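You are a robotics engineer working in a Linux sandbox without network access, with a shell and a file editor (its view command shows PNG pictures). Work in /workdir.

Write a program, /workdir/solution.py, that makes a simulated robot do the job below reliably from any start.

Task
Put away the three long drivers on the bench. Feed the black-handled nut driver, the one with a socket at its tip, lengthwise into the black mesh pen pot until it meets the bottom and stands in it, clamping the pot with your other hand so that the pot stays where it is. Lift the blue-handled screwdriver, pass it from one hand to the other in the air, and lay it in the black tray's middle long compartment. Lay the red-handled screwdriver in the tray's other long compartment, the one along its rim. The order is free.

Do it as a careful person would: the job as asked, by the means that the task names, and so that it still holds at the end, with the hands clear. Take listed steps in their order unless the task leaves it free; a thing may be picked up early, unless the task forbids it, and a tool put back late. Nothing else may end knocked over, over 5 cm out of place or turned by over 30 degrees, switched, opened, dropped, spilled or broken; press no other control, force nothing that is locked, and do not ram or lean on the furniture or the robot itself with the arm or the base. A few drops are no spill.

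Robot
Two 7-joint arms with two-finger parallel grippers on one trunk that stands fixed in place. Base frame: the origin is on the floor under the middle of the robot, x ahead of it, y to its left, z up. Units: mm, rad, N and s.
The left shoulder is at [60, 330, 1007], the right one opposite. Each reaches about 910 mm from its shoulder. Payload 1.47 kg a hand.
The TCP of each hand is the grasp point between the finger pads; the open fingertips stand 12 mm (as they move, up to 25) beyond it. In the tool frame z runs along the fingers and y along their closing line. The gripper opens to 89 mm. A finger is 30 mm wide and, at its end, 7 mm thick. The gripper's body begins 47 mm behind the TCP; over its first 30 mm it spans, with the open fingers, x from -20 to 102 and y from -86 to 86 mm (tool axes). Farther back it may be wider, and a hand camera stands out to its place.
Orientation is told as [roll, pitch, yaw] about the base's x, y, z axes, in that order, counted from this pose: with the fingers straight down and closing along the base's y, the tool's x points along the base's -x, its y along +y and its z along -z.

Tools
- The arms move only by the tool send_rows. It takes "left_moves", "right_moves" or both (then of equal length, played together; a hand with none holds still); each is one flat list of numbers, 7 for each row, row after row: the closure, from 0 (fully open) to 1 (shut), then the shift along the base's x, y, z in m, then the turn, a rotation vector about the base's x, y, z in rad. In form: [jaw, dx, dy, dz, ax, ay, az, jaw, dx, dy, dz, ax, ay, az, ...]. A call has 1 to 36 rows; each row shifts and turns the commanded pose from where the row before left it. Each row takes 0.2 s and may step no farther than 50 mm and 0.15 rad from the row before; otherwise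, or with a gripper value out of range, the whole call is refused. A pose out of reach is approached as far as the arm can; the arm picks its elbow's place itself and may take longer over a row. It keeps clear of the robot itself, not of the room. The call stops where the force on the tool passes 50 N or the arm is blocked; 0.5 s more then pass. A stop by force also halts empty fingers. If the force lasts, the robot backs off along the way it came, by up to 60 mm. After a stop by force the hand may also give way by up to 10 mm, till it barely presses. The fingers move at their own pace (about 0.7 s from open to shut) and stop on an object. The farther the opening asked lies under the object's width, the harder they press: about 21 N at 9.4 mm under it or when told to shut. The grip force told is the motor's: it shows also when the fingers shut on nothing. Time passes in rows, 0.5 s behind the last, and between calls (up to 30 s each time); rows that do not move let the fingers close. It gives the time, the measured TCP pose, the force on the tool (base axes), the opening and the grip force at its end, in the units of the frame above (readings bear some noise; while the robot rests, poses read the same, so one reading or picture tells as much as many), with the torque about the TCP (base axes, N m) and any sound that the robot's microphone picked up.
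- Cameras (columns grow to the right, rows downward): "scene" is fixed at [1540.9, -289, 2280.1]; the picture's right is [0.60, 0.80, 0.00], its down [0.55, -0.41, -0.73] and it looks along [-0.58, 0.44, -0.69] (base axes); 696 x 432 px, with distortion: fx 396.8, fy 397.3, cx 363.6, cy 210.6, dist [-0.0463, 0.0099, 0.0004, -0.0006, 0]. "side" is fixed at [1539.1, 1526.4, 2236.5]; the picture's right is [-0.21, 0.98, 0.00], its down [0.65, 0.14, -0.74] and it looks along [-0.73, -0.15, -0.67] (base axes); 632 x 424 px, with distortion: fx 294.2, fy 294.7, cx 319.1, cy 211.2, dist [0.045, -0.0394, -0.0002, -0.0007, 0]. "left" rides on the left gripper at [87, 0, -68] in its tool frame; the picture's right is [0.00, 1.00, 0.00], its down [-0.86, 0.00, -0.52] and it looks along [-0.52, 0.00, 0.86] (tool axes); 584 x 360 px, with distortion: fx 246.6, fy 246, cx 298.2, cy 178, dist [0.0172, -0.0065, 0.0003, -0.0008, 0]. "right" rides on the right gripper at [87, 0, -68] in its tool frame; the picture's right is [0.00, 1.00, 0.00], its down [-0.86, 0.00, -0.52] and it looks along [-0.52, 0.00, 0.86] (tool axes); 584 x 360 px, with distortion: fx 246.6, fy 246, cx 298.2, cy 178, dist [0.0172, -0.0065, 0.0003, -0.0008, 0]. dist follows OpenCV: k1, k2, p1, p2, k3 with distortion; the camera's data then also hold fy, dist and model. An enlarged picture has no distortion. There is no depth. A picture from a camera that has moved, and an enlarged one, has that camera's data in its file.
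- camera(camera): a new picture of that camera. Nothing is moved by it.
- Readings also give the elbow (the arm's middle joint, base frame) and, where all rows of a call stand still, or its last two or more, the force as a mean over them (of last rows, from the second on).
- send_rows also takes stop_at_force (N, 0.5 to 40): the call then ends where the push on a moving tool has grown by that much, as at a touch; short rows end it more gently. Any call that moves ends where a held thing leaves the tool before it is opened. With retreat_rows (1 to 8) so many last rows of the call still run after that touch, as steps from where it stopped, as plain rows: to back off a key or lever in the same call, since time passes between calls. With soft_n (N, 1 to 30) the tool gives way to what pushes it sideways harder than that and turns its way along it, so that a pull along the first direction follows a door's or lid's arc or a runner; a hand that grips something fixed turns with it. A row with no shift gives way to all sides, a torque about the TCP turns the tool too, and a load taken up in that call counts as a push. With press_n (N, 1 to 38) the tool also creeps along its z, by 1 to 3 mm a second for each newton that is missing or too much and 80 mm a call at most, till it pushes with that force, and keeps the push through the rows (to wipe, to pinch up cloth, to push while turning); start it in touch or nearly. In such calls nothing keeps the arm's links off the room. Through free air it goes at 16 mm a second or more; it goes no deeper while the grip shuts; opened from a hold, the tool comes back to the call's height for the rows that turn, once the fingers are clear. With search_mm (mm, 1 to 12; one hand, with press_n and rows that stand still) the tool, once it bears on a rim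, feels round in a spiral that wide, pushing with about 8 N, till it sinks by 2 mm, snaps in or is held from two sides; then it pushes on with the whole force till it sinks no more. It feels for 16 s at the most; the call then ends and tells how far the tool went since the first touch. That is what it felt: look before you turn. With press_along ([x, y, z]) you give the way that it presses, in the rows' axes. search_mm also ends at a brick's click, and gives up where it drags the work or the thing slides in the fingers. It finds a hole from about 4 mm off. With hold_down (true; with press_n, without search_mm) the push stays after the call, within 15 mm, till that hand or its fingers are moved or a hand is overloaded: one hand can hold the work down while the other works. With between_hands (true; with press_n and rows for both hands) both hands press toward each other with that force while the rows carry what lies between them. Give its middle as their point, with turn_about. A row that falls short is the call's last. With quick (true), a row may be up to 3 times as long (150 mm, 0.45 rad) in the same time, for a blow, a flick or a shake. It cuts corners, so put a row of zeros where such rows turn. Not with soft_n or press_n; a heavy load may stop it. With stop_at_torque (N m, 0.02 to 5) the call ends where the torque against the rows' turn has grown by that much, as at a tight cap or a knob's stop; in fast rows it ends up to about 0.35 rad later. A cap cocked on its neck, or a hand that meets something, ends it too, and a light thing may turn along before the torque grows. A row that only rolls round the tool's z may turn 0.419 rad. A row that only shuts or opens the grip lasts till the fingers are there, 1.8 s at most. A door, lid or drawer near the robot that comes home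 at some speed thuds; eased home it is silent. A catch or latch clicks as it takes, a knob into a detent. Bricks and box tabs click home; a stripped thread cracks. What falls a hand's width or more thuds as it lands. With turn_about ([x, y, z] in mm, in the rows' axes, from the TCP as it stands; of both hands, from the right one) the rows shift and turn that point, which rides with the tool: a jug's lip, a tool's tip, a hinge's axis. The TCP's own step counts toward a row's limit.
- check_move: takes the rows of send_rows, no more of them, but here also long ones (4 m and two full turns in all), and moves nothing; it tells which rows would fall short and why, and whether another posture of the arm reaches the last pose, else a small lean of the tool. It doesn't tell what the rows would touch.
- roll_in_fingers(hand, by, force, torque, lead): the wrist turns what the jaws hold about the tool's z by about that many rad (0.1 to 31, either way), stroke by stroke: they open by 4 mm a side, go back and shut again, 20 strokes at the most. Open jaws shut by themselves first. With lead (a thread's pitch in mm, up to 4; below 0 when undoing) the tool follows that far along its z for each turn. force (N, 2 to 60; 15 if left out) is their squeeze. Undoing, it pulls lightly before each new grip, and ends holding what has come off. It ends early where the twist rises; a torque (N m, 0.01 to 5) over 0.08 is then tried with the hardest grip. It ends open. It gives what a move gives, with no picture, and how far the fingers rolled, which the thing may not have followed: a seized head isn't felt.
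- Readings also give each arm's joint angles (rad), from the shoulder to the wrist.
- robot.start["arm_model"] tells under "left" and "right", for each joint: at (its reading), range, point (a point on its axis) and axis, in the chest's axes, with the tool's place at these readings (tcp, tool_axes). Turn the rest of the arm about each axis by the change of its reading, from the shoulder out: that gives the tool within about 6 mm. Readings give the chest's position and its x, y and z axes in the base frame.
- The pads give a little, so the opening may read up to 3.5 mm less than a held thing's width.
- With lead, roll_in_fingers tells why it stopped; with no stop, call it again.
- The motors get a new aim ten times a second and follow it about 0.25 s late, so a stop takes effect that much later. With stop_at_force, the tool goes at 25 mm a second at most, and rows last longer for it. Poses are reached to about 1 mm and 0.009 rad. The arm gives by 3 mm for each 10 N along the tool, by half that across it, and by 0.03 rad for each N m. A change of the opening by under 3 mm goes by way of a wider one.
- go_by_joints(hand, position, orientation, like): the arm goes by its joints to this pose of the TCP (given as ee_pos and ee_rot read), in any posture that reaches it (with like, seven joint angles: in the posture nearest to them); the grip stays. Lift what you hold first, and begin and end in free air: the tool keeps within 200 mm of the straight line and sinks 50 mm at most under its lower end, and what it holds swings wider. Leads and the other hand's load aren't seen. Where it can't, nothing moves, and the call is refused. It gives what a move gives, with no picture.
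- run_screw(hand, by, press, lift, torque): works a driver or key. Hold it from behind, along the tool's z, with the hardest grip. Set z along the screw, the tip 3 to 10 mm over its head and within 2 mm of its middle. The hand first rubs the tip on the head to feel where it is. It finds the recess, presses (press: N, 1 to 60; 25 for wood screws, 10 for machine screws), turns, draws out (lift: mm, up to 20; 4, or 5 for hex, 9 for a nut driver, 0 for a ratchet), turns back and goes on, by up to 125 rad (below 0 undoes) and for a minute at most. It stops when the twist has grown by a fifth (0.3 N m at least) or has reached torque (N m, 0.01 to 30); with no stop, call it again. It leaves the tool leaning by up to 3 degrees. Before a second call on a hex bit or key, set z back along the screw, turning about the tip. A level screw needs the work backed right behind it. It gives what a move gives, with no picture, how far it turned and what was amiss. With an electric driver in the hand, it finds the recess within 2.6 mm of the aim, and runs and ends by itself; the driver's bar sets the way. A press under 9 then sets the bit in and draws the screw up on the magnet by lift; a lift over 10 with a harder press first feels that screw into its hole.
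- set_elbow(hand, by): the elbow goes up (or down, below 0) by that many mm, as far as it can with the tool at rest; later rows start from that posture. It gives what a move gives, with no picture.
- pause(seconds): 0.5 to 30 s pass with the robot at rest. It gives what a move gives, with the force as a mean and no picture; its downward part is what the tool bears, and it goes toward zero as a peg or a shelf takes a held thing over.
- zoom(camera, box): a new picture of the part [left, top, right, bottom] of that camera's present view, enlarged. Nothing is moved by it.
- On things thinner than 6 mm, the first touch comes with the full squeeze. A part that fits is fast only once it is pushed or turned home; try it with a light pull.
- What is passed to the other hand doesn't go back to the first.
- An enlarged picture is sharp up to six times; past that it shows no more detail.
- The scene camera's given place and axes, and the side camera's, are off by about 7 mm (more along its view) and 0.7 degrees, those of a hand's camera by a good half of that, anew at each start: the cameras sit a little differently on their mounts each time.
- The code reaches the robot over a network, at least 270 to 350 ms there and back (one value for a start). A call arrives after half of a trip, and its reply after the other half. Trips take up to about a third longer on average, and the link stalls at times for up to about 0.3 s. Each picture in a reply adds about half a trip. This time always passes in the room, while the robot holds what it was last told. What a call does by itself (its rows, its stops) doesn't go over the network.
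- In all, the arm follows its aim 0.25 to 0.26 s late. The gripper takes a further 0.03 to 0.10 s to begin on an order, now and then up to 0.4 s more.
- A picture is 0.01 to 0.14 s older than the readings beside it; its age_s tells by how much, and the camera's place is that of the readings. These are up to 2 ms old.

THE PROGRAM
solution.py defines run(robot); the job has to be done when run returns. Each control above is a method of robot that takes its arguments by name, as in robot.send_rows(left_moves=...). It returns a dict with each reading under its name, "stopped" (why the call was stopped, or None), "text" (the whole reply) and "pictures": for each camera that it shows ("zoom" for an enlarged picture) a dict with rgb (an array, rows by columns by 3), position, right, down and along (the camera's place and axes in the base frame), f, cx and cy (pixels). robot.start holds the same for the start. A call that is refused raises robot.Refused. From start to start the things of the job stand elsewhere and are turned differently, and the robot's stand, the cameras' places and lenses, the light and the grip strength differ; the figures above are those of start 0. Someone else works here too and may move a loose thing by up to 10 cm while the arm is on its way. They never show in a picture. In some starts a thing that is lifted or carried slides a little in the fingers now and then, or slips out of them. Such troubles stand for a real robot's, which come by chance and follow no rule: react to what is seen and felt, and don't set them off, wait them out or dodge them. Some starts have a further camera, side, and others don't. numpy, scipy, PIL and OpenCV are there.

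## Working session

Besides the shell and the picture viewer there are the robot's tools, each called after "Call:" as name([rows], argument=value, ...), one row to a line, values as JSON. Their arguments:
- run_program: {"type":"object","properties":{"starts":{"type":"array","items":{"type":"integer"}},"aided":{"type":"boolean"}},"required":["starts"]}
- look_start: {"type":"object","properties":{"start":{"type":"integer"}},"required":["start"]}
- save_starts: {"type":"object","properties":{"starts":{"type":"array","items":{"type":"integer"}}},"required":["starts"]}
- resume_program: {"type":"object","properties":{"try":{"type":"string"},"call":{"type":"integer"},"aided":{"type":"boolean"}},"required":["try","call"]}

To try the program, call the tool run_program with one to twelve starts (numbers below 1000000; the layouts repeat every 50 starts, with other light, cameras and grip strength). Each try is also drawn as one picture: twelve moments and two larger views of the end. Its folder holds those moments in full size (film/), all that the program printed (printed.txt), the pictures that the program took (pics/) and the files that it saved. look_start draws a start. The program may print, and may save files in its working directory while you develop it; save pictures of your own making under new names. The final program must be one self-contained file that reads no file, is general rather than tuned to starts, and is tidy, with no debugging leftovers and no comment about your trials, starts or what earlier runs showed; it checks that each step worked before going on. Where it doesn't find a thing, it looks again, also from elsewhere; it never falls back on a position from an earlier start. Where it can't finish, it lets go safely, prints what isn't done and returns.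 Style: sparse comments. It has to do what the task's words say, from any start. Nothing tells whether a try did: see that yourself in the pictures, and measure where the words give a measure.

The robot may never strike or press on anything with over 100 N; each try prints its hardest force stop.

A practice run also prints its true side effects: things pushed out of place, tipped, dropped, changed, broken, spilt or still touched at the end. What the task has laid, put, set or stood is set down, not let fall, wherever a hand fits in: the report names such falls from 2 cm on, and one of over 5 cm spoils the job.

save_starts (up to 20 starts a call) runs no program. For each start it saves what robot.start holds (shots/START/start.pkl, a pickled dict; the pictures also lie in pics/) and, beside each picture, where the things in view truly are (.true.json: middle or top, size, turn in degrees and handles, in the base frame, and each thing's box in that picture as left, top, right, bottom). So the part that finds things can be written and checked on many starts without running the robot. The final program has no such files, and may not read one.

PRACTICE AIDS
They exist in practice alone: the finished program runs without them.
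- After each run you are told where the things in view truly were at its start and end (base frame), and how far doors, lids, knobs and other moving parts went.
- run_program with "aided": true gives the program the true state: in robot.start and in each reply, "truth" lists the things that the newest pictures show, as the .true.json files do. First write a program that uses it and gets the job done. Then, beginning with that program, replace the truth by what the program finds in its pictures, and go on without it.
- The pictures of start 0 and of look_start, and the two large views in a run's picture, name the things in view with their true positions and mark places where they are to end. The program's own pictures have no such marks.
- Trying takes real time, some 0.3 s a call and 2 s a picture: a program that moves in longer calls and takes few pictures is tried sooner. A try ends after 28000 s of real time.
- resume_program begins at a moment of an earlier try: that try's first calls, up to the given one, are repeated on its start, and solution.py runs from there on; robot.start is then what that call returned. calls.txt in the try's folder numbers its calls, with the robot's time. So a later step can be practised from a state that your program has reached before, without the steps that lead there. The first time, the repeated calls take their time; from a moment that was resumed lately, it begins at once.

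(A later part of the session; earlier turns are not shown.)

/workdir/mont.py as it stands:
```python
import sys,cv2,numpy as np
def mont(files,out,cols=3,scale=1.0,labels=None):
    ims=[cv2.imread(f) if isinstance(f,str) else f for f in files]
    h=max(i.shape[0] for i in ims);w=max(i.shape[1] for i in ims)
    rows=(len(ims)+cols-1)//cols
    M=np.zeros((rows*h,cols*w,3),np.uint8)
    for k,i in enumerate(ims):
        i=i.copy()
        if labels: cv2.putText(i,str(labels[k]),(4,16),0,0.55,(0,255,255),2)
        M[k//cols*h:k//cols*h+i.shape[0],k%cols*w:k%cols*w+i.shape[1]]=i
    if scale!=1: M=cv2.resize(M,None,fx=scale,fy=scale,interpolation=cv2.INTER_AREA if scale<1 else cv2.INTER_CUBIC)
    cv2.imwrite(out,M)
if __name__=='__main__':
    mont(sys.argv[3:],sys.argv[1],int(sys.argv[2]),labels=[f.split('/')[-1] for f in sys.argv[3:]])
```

```bash
cd /workdir; ls; ls src runs; cat src/a_head.py; cat dev.py; cat kin.py
```

```text
ba.pkl
ba.py
ba2.py
base.py
cam.py
dev.py
fing.py
fing2.py
kin.py
lines.npy
meas.py
meas2.py
mont.py
pics
runs
shots
solution.py
src
start0
t_find.py
tab.py
v
runs:
004_start0
005_start0
006_start0
006_start1
006_start6
006_start9

src:
a_head.py
b_vision.py
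"""Puts the two screwdrivers into the tray and the nut driver into the pen pot. Units: mm, rad, N."""
from itertools import product

import cv2
import numpy as np
from scipy.spatial.transform import Rotation

X, Y, Z = np.eye(3)
HANDS = ("left", "right")
OTHER = {"left": "right", "right": "left"}
SIDE = {"left": 1, "right": -1}
FINGERS_DOWN = np.diag([-1.0, 1.0, -1.0])
FULL_OPEN = 88.9
BENCH_GUESS = 750.0


class Failed(Exception):
    """A step did not work; it may be tried again."""


def unit(v):
    return v / np.maximum(np.linalg.norm(v, axis=-1, keepdims=True), 1e-9)


def across(v, axis):
    """The direction of v's part at right angles to axis."""
    return unit(v - np.sum(v * axis, -1, keepdims=True) * axis)


def turn(axis, degrees):
    return Rotation.from_rotvec(np.radians(degrees) * axis).as_matrix()


def heading(angle):
    return np.stack([np.cos(angle), np.sin(angle), np.zeros_like(angle)], -1)


def ramp(value, low, high):
    return np.clip((value - low) / (high - low), 0, 1)


def mean_where(values, where, empty=0.0):
    count = where.sum(-1)
    return np.where(count > 0, (values * where).sum(-1) / np.maximum(count, 1), empty)


def fingertip(width):
    """How far the fingertips stand beyond the TCP at this opening."""
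    return np.sqrt(55.0 ** 2 - (width / 2 - 8.5) ** 2) - 29.8


class Pose:
    def __init__(self, p, R):
        self.p, self.R = np.asarray(p, float), np.asarray(R, float)

    def apply(self, points):
        return points @ self.R.T + self.p

    def local(self, points):
        return (points - self.p) @ self.R

    def shifted(self, by):
        return Pose(self.p + by, self.R)

    def back(self, by):
        return self.shifted(-by * self.R[:, 2])

    def turned(self, R, about):
        return Pose(about + R @ (self.p - about), R @ self.R)
import glob,json,pickle,time,sys
src=''.join(open(f).read() for f in sorted(glob.glob('/workdir/src/[a-y]_*.py')))
exec(compile(src,'sol','exec'),globals())
np.set_printoptions(precision=2,suppress=True,linewidth=170)
from mont import mont
def tool(st,h): return Pose(st[h+'_ee_pos'],Rotation.from_euler('xyz',st[h+'_ee_rot']).as_matrix()@FINGERS_DOWN)
def grippers(st): return [(tool(st,h),st[h+'_width']) for h in HANDS]
NAMES={'nut driver':NUT,'flat screwdriver':FLAT,'cross screwdriver':CROSS,'pen pot':POT,'tool tray':TRAY}
def truth_of(lst):
    T={}
    for t in lst:
        th=NAMES.get(t['name'])
        if th is None: continue
        if 'top' in t:
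            if t['size'][1]>60 and TRAY not in T: T[TRAY]=np.array([t['top'][0],t['top'][1]-4,750,np.radians(t['yaw'])])
            continue
        c=np.array(t['centre'],float); a=heading(np.radians(float(t['yaw'])))
        if th is POT: T[th]=c-49*Z
        elif th is TRAY: T[th]=np.r_[c[:2],750,np.radians(t['yaw'])]
        else: T[th]=np.r_[c+a*(52-t['size'][0]/2),a]
    return T
def truth(s):
    return truth_of([t for f in glob.glob(f'/workdir/shots/{s}/pics/*.true.json') for t in json.load(open(f))['things']])
def draw(view,fits,k=1):
    im=cv2.resize(np.clip(view.rgb,0,255).astype(np.uint8)[...,::-1],None,fx=k,fy=k,interpolation=cv2.INTER_CUBIC)
    cs,_=cv2.findContours((view.clear<.5).astype(np.uint8),cv2.RETR_LIST,cv2.CHAIN_APPROX_SIMPLE)
    cv2.drawContours(im,[(c*k).astype(np.int32) for c in cs],-1,(255,0,255),1)
    for th,st in fits:
        if st is None: continue
        uv,n,f,w,seen=th.measure(st,view,3)
        for p,ff,ww,s in zip(uv,f,w,seen):
            if s: cv2.circle(im,tuple(((p+.5)*k).astype(int)),1,(0,255,0) if ww>.3 and abs(ff)<1.5 else (0,0,255),-1)
        if isinstance(th,Driver):
            p=view.project(th.point(st,np.linspace(104,th.length,12)))
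            for q in p: cv2.circle(im,tuple(((np.clip(q,-99,2000)+.5)*k).astype(int)),1,(0,200,255),-1)
    return im
import numpy as np
from scipy.spatial.transform import Rotation as Rot
R0=np.diag([-1.,1,-1])
def skew(a): return np.array([[0,-a[2],a[1]],[a[2],0,-a[0]],[-a[1],a[0],0]])
class Chain:
    def __init__(s,start,h):
        m=start['arm_model'][h]
        o=np.array(start['chest position'],float)
        s.q0=np.array(m['at']); s.lo,s.hi=np.array(m['range']).T
        s.pts=np.array(m['point'])+o
        s.ax=np.array(m['axis']); s.ax/=np.linalg.norm(s.ax,axis=1)[:,None]
        s.tcp=np.array(m['tcp'])+o
        s.R=Rot.from_matrix(np.array(m['tool_axes']).T).as_matrix()
        s.K=np.array([skew(a) for a in s.ax]); s.K2=s.K@s.K
    def fk(s,q):
        q=np.atleast_2d(q); n=len(q); d=q-s.q0
        R=np.tile(np.eye(3),(n,1,1)); t=np.zeros((n,3)); P=np.empty((n,7,3)); A=np.empty((n,7,3))
        for j in range(7):
            P[:,j]=R@s.pts[j]+t; A[:,j]=R@s.ax[j]
            R=R@(np.eye(3)+np.sin(d[:,j,None,None])*s.K[j]+(1-np.cos(d[:,j,None,None]))*s.K2[j])
            t=P[:,j]-R@s.pts[j]
        return R@s.tcp+t,R@s.R,P,A
    def ik(s,p,R,seed,rest=None,iters=60,w=np.array([.3,.3,1,.3,.3,.3,.1])):
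        q=np.atleast_2d(seed).astype(float).copy()
        n=max(len(q),len(np.atleast_2d(p))); q=np.broadcast_to(q,(n,7)).copy()
        for it in range(iters):
            t,Rt,P,A=s.fk(q)
            e=np.c_[(p-t)/300,Rot.from_matrix(R@Rt.transpose(0,2,1)).as_rotvec()]
            J=np.concatenate([np.cross(A,t[:,None]-P)/300,A],2).transpose(0,2,1)
            Ji=J.transpose(0,2,1)@np.linalg.inv(J@J.transpose(0,2,1)+1e-3*np.eye(6))
            z=np.zeros_like(q)
            if it<iters-8:
                z=2*(np.maximum(s.lo+.5-q,0)-np.maximum(q-s.hi+.5,0))*.5
                if rest is not None: z+=.4*w*(rest-q)
            dq=(Ji@(e-(J@z[...,None])[...,0])[...,None])[...,0]+z
            dq*=np.minimum(1,.35/np.maximum(np.abs(dq).max(1),1e-9))[:,None]
            q=np.clip(q+dq,s.lo+.02,s.hi-.02)
        t,Rt,P,A=s.fk(q)
        err=np.linalg.norm(p-t,axis=1)+300*Rot.from_matrix(R@Rt.transpose(0,2,1)).magnitude()
        return q,err
```

```bash
cd /workdir; cat src/b_vision.py; cat t_find.py
```

```text
# ---------------------------------------------------------------- pictures

SHADE, RED, BLUE = range(3)


def sample(image, uv):
    """Bilinear look-up at an array of pixel positions."""
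    flat = np.clip(uv.reshape(-1, 2), -9, 9999).astype(np.float32)
    padded = np.zeros((len(flat) // 2048 + 1, 2048, 2), np.float32)
    padded.reshape(-1, 2)[:len(flat)] = flat
    out = cv2.remap(image, padded, None, cv2.INTER_LINEAR, borderMode=cv2.BORDER_REPLICATE)
    return out.reshape(-1, *image.shape[2:])[:len(flat)].reshape(uv.shape[:-1] + image.shape[2:])


def find_edges(image, channel, uv, normal, reach):
    """Offset and strength of the best fall in brightness of a channel along each normal."""
    steps = np.arange(-reach - 1.5, reach + 1.51, 0.5)
    rows = np.arange(len(uv))
    beside = normal[:, ::-1] * [0.8, -0.8]
    line = uv[:, None] + normal[:, None] * steps[:, None]
    profile = sum(sample(image, line + k * beside[:, None]) for k in (-1, 0, 1))[rows, :, channel] / 3
    fall = profile[:, :-4] - profile[:, 4:]
    steps = steps[2:-2]
    score = fall * (0.3 + ramp(profile[:, :-4], 0.3, 0.6)) * (1 - 0.5 * (steps / (reach + 1)) ** 2)
    best = score[:, 1:-1].argmax(1) + 1
    a, b, c = (fall[rows, best + k] for k in (-1, 0, 1))
    return steps[best] + 0.5 * np.clip(0.5 * (a - c) / np.minimum(a - 2 * b + c, -1e-6), -1, 1), b


def robust_step(jacobian, error, weight, scale, prior, prior_error):
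    """One Gauss-Newton step with Cauchy weights."""
    step = np.zeros(jacobian.shape[1])
    for _ in range(4):
        w = weight / (1 + ((error + jacobian @ step) / scale) ** 2)
        H = jacobian.T @ (jacobian * w[:, None]) + prior.T @ prior
        step = -np.linalg.solve(H, jacobian.T @ (w * error) + prior.T @ prior_error)
    return step


class HandCamera:
    """Finds how a hand camera really sits on its mount, from the outline of the open fingers."""
    ALONG = unit(np.array([-0.5173, 0.0, 0.8558]))
    MOUNT = Pose([86.6, 0.0, -67.5], np.c_[Y, np.cross(ALONG, Y), ALONG])
    # Finger edges in the tool frame (y from the pad's face): ends, outward direction, points.
    EDGES = (((15.37, 2.5, 10.43), (15.37, 5.5, 10.43), Z, 3),
             ((12.0, 0.29, 11.49), (-12.0, 0.29, 11.49), -Y, 12),
             ((-14.41, -0.06, 9.0), (-14.41, -0.06, -14.0), -Y, 14),
             ((15.89, 6.87, 10.5), (15.89, 6.87, 1.0), Y, 8),
             ((8.08, 13.67, -6.0), (8.08, 13.76, -22.0), Y, 14))

    def __init__(self, picture):
        self.K = np.array([[picture["f"], 0, picture["cx"]],
                           [0, picture.get("fy", picture["f"]), picture["cy"]], [0, 0, 1]])
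        self.maps = cv2.initUndistortRectifyMap(self.K, np.array(picture.get("dist", np.zeros(5)), float), None,
                                                self.K, picture["rgb"].shape[1::-1], cv2.CV_32FC1)
        self.offset, self.brightest = np.zeros(6), None
        rows = [np.r_[(p + Y * FULL_OPEN / 2) * flip, unit(np.subtract(b, a)) * flip, out * flip]
                for flip in ([1, 1, 1], [1, -1, 1]) for a, b, out, n in self.EDGES for p in np.linspace(a, b, n)]
        self.points, self.tangents, self.outwards = np.split(np.array(rows), 3, axis=1)

    def straighten(self, picture):
        return cv2.remap(picture["rgb"], *self.maps, cv2.INTER_CUBIC,
                         borderMode=cv2.BORDER_REPLICATE).astype(np.float32)

    @staticmethod
    def corrected(pose, offset):
        return Pose(pose.apply(offset[:3]), pose.R @ Rotation.from_rotvec(offset[3:] / 1000).as_matrix())

    def project(self, offset, points):
        h = self.corrected(self.MOUNT, offset).local(points) @ self.K.T
        return h[:, :2] / h[:, 2:]

    def outline(self, offset):
        uv = self.project(offset, self.points)
        normal = unit(self.project(offset, self.points + self.tangents) - uv)[:, ::-1] * [1, -1]
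        out = self.project(offset, self.points + self.outwards) - uv
        return uv, normal * np.sign(np.sum(out * normal, 1))[:, None]

    def calibrate(self, picture):
        grey = self.straighten(picture).mean(2)
        first = self.brightest is None
        self.brightest = grey if first else np.maximum(self.brightest, grey)
        shade = 1 - self.brightest / np.percentile(self.brightest, 85)
        normal = self.outline(np.zeros(6))[1]
        grid = np.array(list(product(np.arange(-9, 9.1, 1.5), np.arange(-9, 9.1, 1.5), np.arange(-15, 15.1, 2.5))))
        h = (self.MOUNT.local(self.points) - grid[:, None]) @ self.K.T
        uv, soft = h[..., :2] / h[..., 2:], cv2.GaussianBlur(shade, (0, 0), 1.5)
        inside = sample(soft, uv - 3 * normal)
        score = np.clip(inside - sample(soft, uv + 3 * normal), -0.3, 0.3) + np.minimum(inside - 0.65, 0)
        offset = np.r_[grid[score.sum(1).argmax()], 0, 0, 0]
        prior = np.diag([1 / 4, 1 / 4, 1 / 7, 1 / 6, 1 / 6, 1 / 6])
        for reach in (5, 3, 2, 2):
            uv, normal = self.outline(offset)
            found, strength = find_edges(np.dstack([shade] * 3), SHADE, uv, normal, reach)
            jacobian = np.array([np.sum((self.project(offset + d, self.points) - uv) * normal, 1)
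                                 for d in np.eye(6) * 0.1]).T / 0.1
            weight = ramp(strength, 0.08, 0.28) * (uv[:, 1] < len(shade) - 5) / 0.3 ** 2
            offset = offset + robust_step(jacobian, -found, weight, 0.25 * reach, prior, prior @ offset)
        self.offset = offset


def finger_boxes(width):
    """Corners of boxes that cover the fingers and their links, in the tool frame."""
    tip, half = fingertip(width), width / 2
    spans = (((-16, 16), (half, half + 7.5), (tip - 42, tip)),
             ((-10, 10), (half, half + 14), (tip - 42, tip - 10)),
             ((-15, 15), (half + 2, half + 20), (tip - 58, tip - 38)),
             ((-9, 9), (half + 10, half + 50), (tip - 70, tip - 46)))
    return [np.array(list(product(*span))) * [1, side, 1] for span in spans for side in (1, -1)]


class View:
    """A hand camera's picture with its corrected place, colour maps and the fingers masked out."""

    def __init__(self, picture, camera, grippers):
        axes = Rotation.from_matrix(np.c_[picture["right"], picture["down"], picture["along"]]).as_matrix()
        self.pose = camera.corrected(Pose(picture["position"], axes), camera.offset)
        self.eye, self.K = self.pose.p, camera.K
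        self.rgb = cv2.GaussianBlur(camera.straighten(picture), (0, 0), 0.5)
        grey = self.rgb.mean(2)
        white = np.median(self.rgb[grey >= np.percentile(grey, 75)], axis=0)
        r, g, b = np.moveaxis(self.rgb / white, 2, 0)
        self.edges = np.dstack([1 - np.minimum(np.minimum(r, g), b), 1.3 * (r - np.maximum(g, b)), 1.6 * (b - r)])
        self.colours = np.dstack([ramp(np.maximum(np.maximum(r, g), b), 0.62, 0.45),
                                  ramp((r - np.maximum(g, b)) / (r + 0.08), 0.2, 0.4),
                                  ramp((b - np.maximum(r, 0.85 * g)) / (b + 0.08), 0.13, 0.3)])
        hidden = np.ones(grey.shape, np.uint8)
        hidden[3:-3, 3:-3] = 0
        for pose, width in grippers:
            for box in finger_boxes(width):
                corners = pose.apply(box)
                if self.pose.local(corners)[:, 2].min() > 10:
                    cv2.fillConvexPoly(hidden, cv2.convexHull(self.project(corners).round().astype(np.int32)), 1)
        self.clear = 1 - cv2.dilate(hidden, np.ones((5, 5), np.uint8)).astype(np.float32)

    def project(self, points):
        h = (points - self.eye) @ (self.pose.R @ self.K.T)
        return np.where(h[..., 2:] > 5, h[..., :2] / np.maximum(h[..., 2:], 5), -99.0)

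    def sees(self, uv):
        return sample(self.clear, uv) > 0.9

    def colours_at(self, points):
        uv = self.project(points)
        return sample(self.colours, uv), self.sees(uv)

    def dark_spots(self, height, step, reach=750):
        """Grid points at this height that look dark."""
        span = np.arange(-reach, reach, step)
        grid = np.stack(np.meshgrid(span + self.eye[0], span + self.eye[1], [height]), -1).reshape(-1, 3)
        grid = grid[(grid[:, 0] > 180) & (np.linalg.norm(grid - self.eye, axis=1) < 2.3 * (self.eye[2] - height))]
        colours, seen = self.colours_at(grid)
        return grid[seen & (colours[:, SHADE] > 0.3)]


# ---------------------------------------------------------------- things

class Thing:
    """A shape that is fitted to pictures. Its methods take a batch of states, one per row."""

    def support(self, states, view, margin):
        """How well a picture bears the states out, from 0 to 1."""
        points, _, outward, channel, valid = self.outline(states, view.eye)
        inner, outer = view.project(points - margin * outward), view.project(points + margin * outward)
        seen = valid & view.sees(inner) & view.sees(outer)
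        fall = (sample(view.edges, inner) - sample(view.edges, outer))[:, np.arange(len(channel)), channel]
        return mean_where(ramp(fall, 0.03, 0.25), seen) * ramp(seen.sum(1) / valid.sum(1), 0.1, self.SEEN)

    def measure(self, state, view, reach):
        points, tangent, outward, channel, valid = (a[0] if a.ndim > 1 else a
                                                    for a in self.outline(state[None], view.eye))
        uv = view.project(points)
        normal = unit(view.project(points + tangent) - uv)[:, ::-1] * [1, -1]
        normal *= np.sign(np.sum((view.project(points + outward) - uv) * normal, 1))[:, None]
        found, strength = find_edges(view.edges, channel, uv, normal, reach)
        seen = valid & view.sees(uv) & view.sees(uv + normal * found[:, None])
        return uv, normal, found, ramp(strength, 0.03, 0.15) * seen, seen

    def refine(self, state, views, prior, around=None, start=5.0):
        """Moves a state onto the edges seen; prior @ (state - around) is kept small."""
        around = state if around is None else around
        for mm in (start, start * 0.7, start * 0.5, 2.0, 1.5, 1.5):
            parts = []
            for view in views:
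                reach = max(2.0, round(mm * view.K[0, 0] / np.linalg.norm(state[:3] - view.eye)))
                uv, normal, found, weight, _ = self.measure(state, view, reach)
                moved = view.project(self.outline(state + np.diag(self.NUDGE), view.eye)[0])
                jacobian = (np.sum((moved - uv) * normal, 2) / np.array(self.NUDGE)[:, None]).T
                weight = weight * (np.abs(moved - uv).max((0, 2)) < 3)
                parts.append((jacobian, -found, weight, np.full(len(uv), 0.35 * reach)))
            jacobian, error, weight, scale = (np.concatenate(p) for p in zip(*parts))
            state = self.tidy(state + robust_step(jacobian, error, weight, scale, prior, prior @ (state - around)))
        return state

    def quality(self, state, view):
        """The share of the visible outline that lies on an edge, if the colours agree too."""
        limit = 0.9 + 0.7 * view.K[0, 0] / np.linalg.norm(state[:3] - view.eye)
        _, _, found, weight, seen = self.measure(state, view, round(2 * limit))
        share = mean_where(ramp(weight, 0.1, 0.6) * (np.abs(found) < limit), seen)
        valid = self.outline(state[None], view.eye)[4]
        return float(share * ramp(seen.sum() / valid.sum(), 0.1, self.SEEN) * self.likeness(state[None], view)[0])

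    def best_fit(self, guesses, view, prior, margin, keep=5, around=None):
        """Refines the most promising of many guesses; returns the best state and its quality."""
        likeness = self.likeness(guesses, view)
        order = np.argsort(-likeness)[:12000]
        order = order[likeness[order] > 0.3]
        if not len(order):
            return None, 0.0
        guesses, score = guesses[order], likeness[order] * self.support(guesses[order], view, margin)
        fits = []
        while len(fits) < keep and score.max() > 0.1:
            guess = guesses[score.argmax()]
            score[np.linalg.norm((guesses - guess) / self.NUDGE, axis=1) < self.APART] = 0
            state = self.refine(guess, [view], prior, around, margin + 2)
            fits.append((state, self.quality(state, view) * self.proof(state, view)))
        return max(fits, key=lambda fit: fit[1], default=(None, 0.0))

    def tidy(self, state):
        return state

    def proof(self, state, view):
        return 1.0


class Driver(Thing):
    """State: the middle of the handle and the direction to the tip. s runs from the handle's end."""
    MIDDLE, HANDLE, RADIUS, AXIS_HEIGHT = 52.0, 104.0, 16.4, 15.5
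    PROFILE = np.array([(0, 2.0), (1, 6.5), (3, 10.5), (6, 13.7), (10, 15.7), (15, 16.3), (45, 16.4), (55, 16.0),
                        (62, 15.3), (70, 13.9), (80, 12.4), (86, 12.2), (95, 13.0), (99, 12.3), (102, 10.0),
                        (104, 5.0)])
    STATIONS = np.r_[0.6, 2, 4, 7, 10, 13, np.arange(18, 78, 5), 83, 87, 91, 95, 99, 101.5, 103]
    BANDS = (14.5, 80.0)
    NUDGE, APART, SEEN = (0.1, 0.1, 0.1, 0.002, 0.002, 0.002), 150, 0.45

    def __init__(self, name, colour, length):
        self.name, self.colour, self.length = name, colour, length

    def radius(self, s):
        return np.interp(s, *self.PROFILE.T)

    def point(self, state, s):
        return state[:3] + np.multiply.outer(np.subtract(s, self.MIDDLE), state[3:])

    def spheres(self, state):
        s = np.r_[np.linspace(15, 93, 8), np.linspace(110, self.length - 5, 12)]
        return np.c_[self.point(state, s), np.where(s < self.HANDLE, self.radius(s), 6.0)]

    def tidy(self, state):
        return np.r_[state[:3], unit(state[3:])]

    def frame(self, states, eye):
        middle, axis = states[:, None, :3], unit(states[:, None, 3:])
        front = across(eye - middle, axis)
        return middle - self.MIDDLE * axis, axis, front, np.cross(axis, front)

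    def outline(self, states, eye):
        end, axis, front, side = self.frame(states, eye)
        s, sign = np.tile(self.STATIONS, 2)[:, None], np.repeat([1, -1], len(self.STATIONS))[:, None]
        r, slope = self.radius(s), self.radius(s + 0.5) - self.radius(s - 0.5)
        along, off = (np.sum((eye - end) * v, -1, keepdims=True) for v in (axis, front))
        cos = (r - slope * (s - along)) / np.maximum(off, 1)
        valid = np.abs(cos[..., 0]) < 0.9
        cos = np.clip(cos, -0.9, 0.9)
        radial = cos * front + sign * np.sqrt(1 - cos ** 2) * side
        points, outward = end + s * axis + r * radial, unit(radial - slope * axis)
        tangent = np.cross(outward, unit(eye - points))
        painted = (s[:, 0] < self.BANDS[0]) | (s[:, 0] > self.BANDS[1])
        parts = [(points, tangent, outward, np.where(painted, self.colour, SHADE), valid)]
        if self.colour != SHADE:
            angle = np.radians(np.arange(-50, 51, 20))[:, None]
            radial = np.cos(angle) * front + np.sin(angle) * side
            for s, way in zip(self.BANDS, (1, -1)):
                points = end + s * axis + self.radius(s) * radial
                parts.append((points, np.cross(axis, radial), way * axis + 0 * radial, np.full(6, self.colour),
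                              np.sum(unit(eye - points) * radial, -1) > 0.15))
        return [np.concatenate(p, axis=min(p[0].ndim - 1, 1)) for p in zip(*parts)]

    def likeness(self, states, view):
        end, axis, front, side = self.frame(states, view.eye)

        def patch(stations, lean, channel):
            s, lean = (a.reshape(-1, 1) for a in np.meshgrid(stations, lean))
            colours, seen = view.colours_at(end + s * axis + self.radius(s) *
                                            (lean * side + np.sqrt(1 - lean ** 2) * front))
            return mean_where(colours[..., channel], seen, np.nan)

        grip = ramp(np.nan_to_num(patch([24, 38, 52, 68], [-0.65, 0.65], SHADE)), 0.3, 0.8)
        if self.colour == SHADE:
            ends = [patch(s, [-0.5, 0.5], SHADE) for s in ([7], [86, 96])]
        else:
            ends = [patch(s, [-0.65, 0.65], self.colour) for s in ([5, 10], [86, 96])]
        unseen = np.isnan(ends)
        ends = np.where(unseen, 0.9, ramp(np.nan_to_num(ends), 0.15, 0.6))
        return grip * ends.min(0) * ~unseen.all(0)

    def proof(self, state, view):
        """Whether a shaft sticks out of the handle, so far as that can be seen."""
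        end, axis, _, side = (v[0] for v in self.frame(state[None], view.eye))
        s = np.linspace(self.HANDLE + 8, self.length - 30, 16)[:, None]
        uv = view.project(end + s * axis + np.linspace(-9, 9, 25)[:, None, None] * side)
        seen = view.sees(uv).all(0)
        if seen.sum() < 3:
            return 0.8
        profile = np.median(sample(view.edges, uv[:, seen])[..., SHADE], axis=1)
        bend = np.ptp(profile - np.linspace(profile[0], profile[-1], len(profile)))
        return 0.5 + 0.5 * ramp(bend, 0.03, 0.12)

    def find(self, view, height, near=None):
        spots = view.dark_spots(height, 4)
        if near is not None:
            spots = spots[np.linalg.norm(spots[:, :2] - near[:2], axis=1) < 140]
        ways = heading(np.radians(np.arange(0, 360, 6.0)))
        ahead, behind = (view.colours_at(spots[:, None] + d * ways) for d in (39, -43))
        good = ((ahead[0][..., self.colour] > 0.3) & ahead[1]) | ((behind[0][..., self.colour] > 0.3) & behind[1])
        if self.colour == SHADE:
            flanks = [view.colours_at(spots[:, None] + d * np.cross(Z, ways))[0][..., SHADE] for d in (30, -30)]
            good &= np.minimum(*flanks) < 0.5
        spot, way = np.nonzero(good)
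        prior = np.diag([0.02, 0.02, 0.5, 1, 1, 40])
        return self.best_fit(np.c_[spots[spot], ways[way]], view, prior, 3.5, keep=8)


class Pot(Thing):
    """State: the middle of its foot."""
    name = "pen pot"
    RADIUS, INNER, HEIGHT, FLOOR = 40.3, 37.0, 98.0, 2.0
    NUDGE, APART, SEEN = (0.1, 0.1, 0.1), 150, 0.6

    def outline(self, states, eye):
        foot = states[:, None]
        front = across(eye - foot, Z)
        off = np.sum((eye - foot) * front, -1, keepdims=True)
        edge = np.arccos(np.clip(self.RADIUS / off, 0, 1))
        rim, base, wall = np.linspace(0, 1, 30)[:, None], np.linspace(-1, 1, 14)[:, None], np.ones((8, 1))
        angle = np.concatenate([edge + rim * 2 * (np.pi - edge), base * edge, wall * edge, -wall * edge], 1)
        height = np.r_[[self.HEIGHT - 1.5] * 30, [1.0] * 14, np.tile(np.linspace(12, 86, 8), 2)][:, None]
        radius = np.r_[[self.RADIUS] * 44, [self.RADIUS - 1] * 16][:, None]
        radial = np.cos(angle) * front + np.sin(angle) * np.cross(Z, front)
        tangent = np.cross(Z, radial)
        tangent[:, 44:] = Z
        valid = (np.arange(60) < 30) | (off[..., 0] > 1.3 * self.RADIUS)
        return foot + radius * radial + height * Z, tangent, radial, np.full(60, SHADE), valid

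    def likeness(self, states, view):
        ring = heading(np.radians(np.arange(0, 360, 20.0)))
        score = 1.0
        for points, low, high in ((22 * ring + self.FLOOR * Z, 0.25, 0.45), (38 * ring + 95 * Z, 0.3, 0.5)):
            uv = view.project(states[:, None] + points)
            score = score * ramp(mean_where(sample(view.edges, uv)[..., SHADE], view.sees(uv)), low, high)
            score = score * ramp(sample(view.colours, uv)[..., 1:].max(-1).mean(-1), 0.5, 0.2)
        return score

    def find(self, view, height, near=None):
        span = np.arange(-140, 141, 2.5)
        spots = (view.dark_spots(height, 3) if near is None else
                 np.stack(np.meshgrid(span + near[0], span + near[1], [height]), -1).reshape(-1, 3))
        return self.best_fit(spots, view, np.diag([0.02, 0.02, 1.0]), 2.5)


class Tray(Thing):
    """State: the middle of its foot and its turn. The long compartments lie on its +y side."""
    name = "tray"
    HALF, FOOT, RIM, FLOOR = np.array([150.0, 120.0]), np.array([140.0, 110.0]), 33.0, 4.0
    MIDDLE_LANE, RIM_LANE = 4.5, 78.0
    # Boxes as middle and half size: floor, outer walls, long dividers, short dividers.
    BOXES = np.array([(0, 0, 2, 140, 110, 2), (145, 0, 17.5, 5, 120, 17.5), (-145, 0, 17.5, 5, 120, 17.5),
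                      (0, 116, 17.5, 150, 4, 17.5), (0, -116, 17.5, 150, 4, 17.5), (0, 43, 15, 140, 1.5, 15),
                      (0, -34, 15, 140, 1.5, 15), (47, -75, 15, 1.5, 40, 15), (-47, -75, 15, 1.5, 40, 15)])
    NUDGE, APART, SEEN = (0.1, 0.1, 0.1, 0.001), 250, 0.45

    def pose(self, state):
        return Pose(state[:3], turn(Z, np.degrees(state[3])))

    def place(self, states, points):
        along = heading(states[:, 3])[:, None]
        return points[:, :1] * along + points[:, 1:2] * np.cross(Z, along) + points[:, 2:] * Z

    def outline(self, states, eye):
        rows = [(sign * normal, t * tangent, tangent) for normal, tangent, half in ((X, Y, 102), (Y, X, 132))
                for sign in (1, -1) for t in np.linspace(-half, half, half // 5)]
        normal, shift, tangent = (np.array(a) for a in zip(*rows))
        points = states[:, None, :3] + self.place(states, normal * np.r_[self.HALF, 0] + shift + self.RIM * Z)
        outward = self.place(states, normal)
        sight = eye - points
        valid = np.sum(sight * outward, -1) < 0.3 * sight[..., 2]
        return points, self.place(states, tangent), outward, np.full(len(rows), SHADE), valid

    def likeness(self, states, view):
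        grid = np.array(list(product(np.linspace(-130, 130, 5), np.linspace(-100, 100, 5), [self.RIM])))
        uv = view.project(states[:, None, :3] + self.place(states, grid))
        seen = view.sees(uv)
        dark = ramp(sample(view.edges, uv)[..., SHADE], 0.3, 0.5)
        return ramp(mean_where(dark, seen), 0.6, 0.85) * (seen.sum(1) >= 6)

    def dividers(self, state, view):
        """How plainly the dividers show where this state has them."""
        total = 0.0
        for x, y, _, half_x, half_y, _ in self.BOXES[5:]:
            along, off = (X, Y) if half_x > half_y else (Y, X)
            line = [x, y, 30] + np.linspace(-0.8, 0.8, 20)[:, None] * max(half_x, half_y) * along
            uv = view.project(self.pose(state).apply(line + np.linspace(-3, 3, 7)[:, None, None] * off))
            seen = view.sees(uv).all(0)
            if seen.sum() > 4:
                total += np.ptp(np.median(sample(view.edges, uv[:, seen])[..., SHADE], axis=1))
        return total

    def find(self, view, height, near=None):
        spots = view.dark_spots(height + self.RIM, 10) - self.RIM * Z
        turns = np.radians(np.arange(-90, 90, 5.0))
        if near is not None:
            span = np.arange(-120, 121, 10.0)
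            spots = np.stack(np.meshgrid(span + near[0], span + near[1], [height]), -1).reshape(-1, 3)
            turns = near[3] + np.radians(np.arange(-30, 31, 5.0))
        guesses = np.c_[np.repeat(spots, len(turns), 0), np.tile(turns, len(spots))]
        state, quality = self.best_fit(guesses, view, np.diag([0.02, 0.02, 0.5, 1]), 9, keep=3)
        if state is not None and near is None:
            state = max((state, state + [0, 0, 0, np.pi]), key=lambda s: self.dividers(s, view))
        return state, quality


NUT = Driver("nut driver", SHADE, 229.0)
FLAT = Driver("blue screwdriver", BLUE, 213.0)
CROSS = Driver("red screwdriver", RED, 203.0)
DRIVERS = (FLAT, CROSS, NUT)
POT, TRAY = Pot(), Tray()
from dev import *
rows={};bad=[];t0=time.time()
for s in range(int(sys.argv[1]),int(sys.argv[2])):
    st=pickle.load(open(f'shots/{s}/start.pkl','rb')); T=truth(s)
    for h in HANDS:
        p=st['pictures'][h]; cam=HandCamera(p); cam.calibrate(p); v=View(p,cam,grippers(st))
        for th in (NUT,FLAT,CROSS,POT,TRAY):
            x,q=th.find(v,750+(15.5 if isinstance(th,Driver) else 0))
            e=(x-T[th]) if x is not None else None
            ok=e is not None and np.linalg.norm(e[:2])<15 and np.abs(e[3:]).max(initial=0)<.2
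            if ok and isinstance(th,Driver): e=np.r_[e[:3]@T[th][3:],e[:3]@np.cross(Z,T[th][3:]),e[2],np.degrees(np.cross(T[th][3:],x[3:])[2]),np.degrees(x[5])]
            rows.setdefault((th.name,h),[]).append((ok,q,e))
            if (not ok and q>.3) or (q<.55 and h==('right' if th is TRAY else 'left')):
                print(s,h,th.name,'ok' if ok else 'WRONG',round(q,2),x,T[th][:2]); bad.append((draw(v,[(th,x)]),f'{s} {h} {th.name} {q:.2f}'))
for k,r in rows.items():
    E=np.array([e for ok,q,e in r if ok and q>.5]); Q=np.array([q for ok,q,e in r if ok])
    if len(E): print(k,len(E),'/',len(r),'mean',E.mean(0),'sd',E.std(0),'q',np.percentile(Q,[0,10,50]),'wrongq',round(max([q for ok,q,e in r if not ok],default=0),2))
print(time.time()-t0)
if bad: mont([b[0] for b in bad[:12]],'v/a.png',3,labels=[b[1] for b in bad])
```

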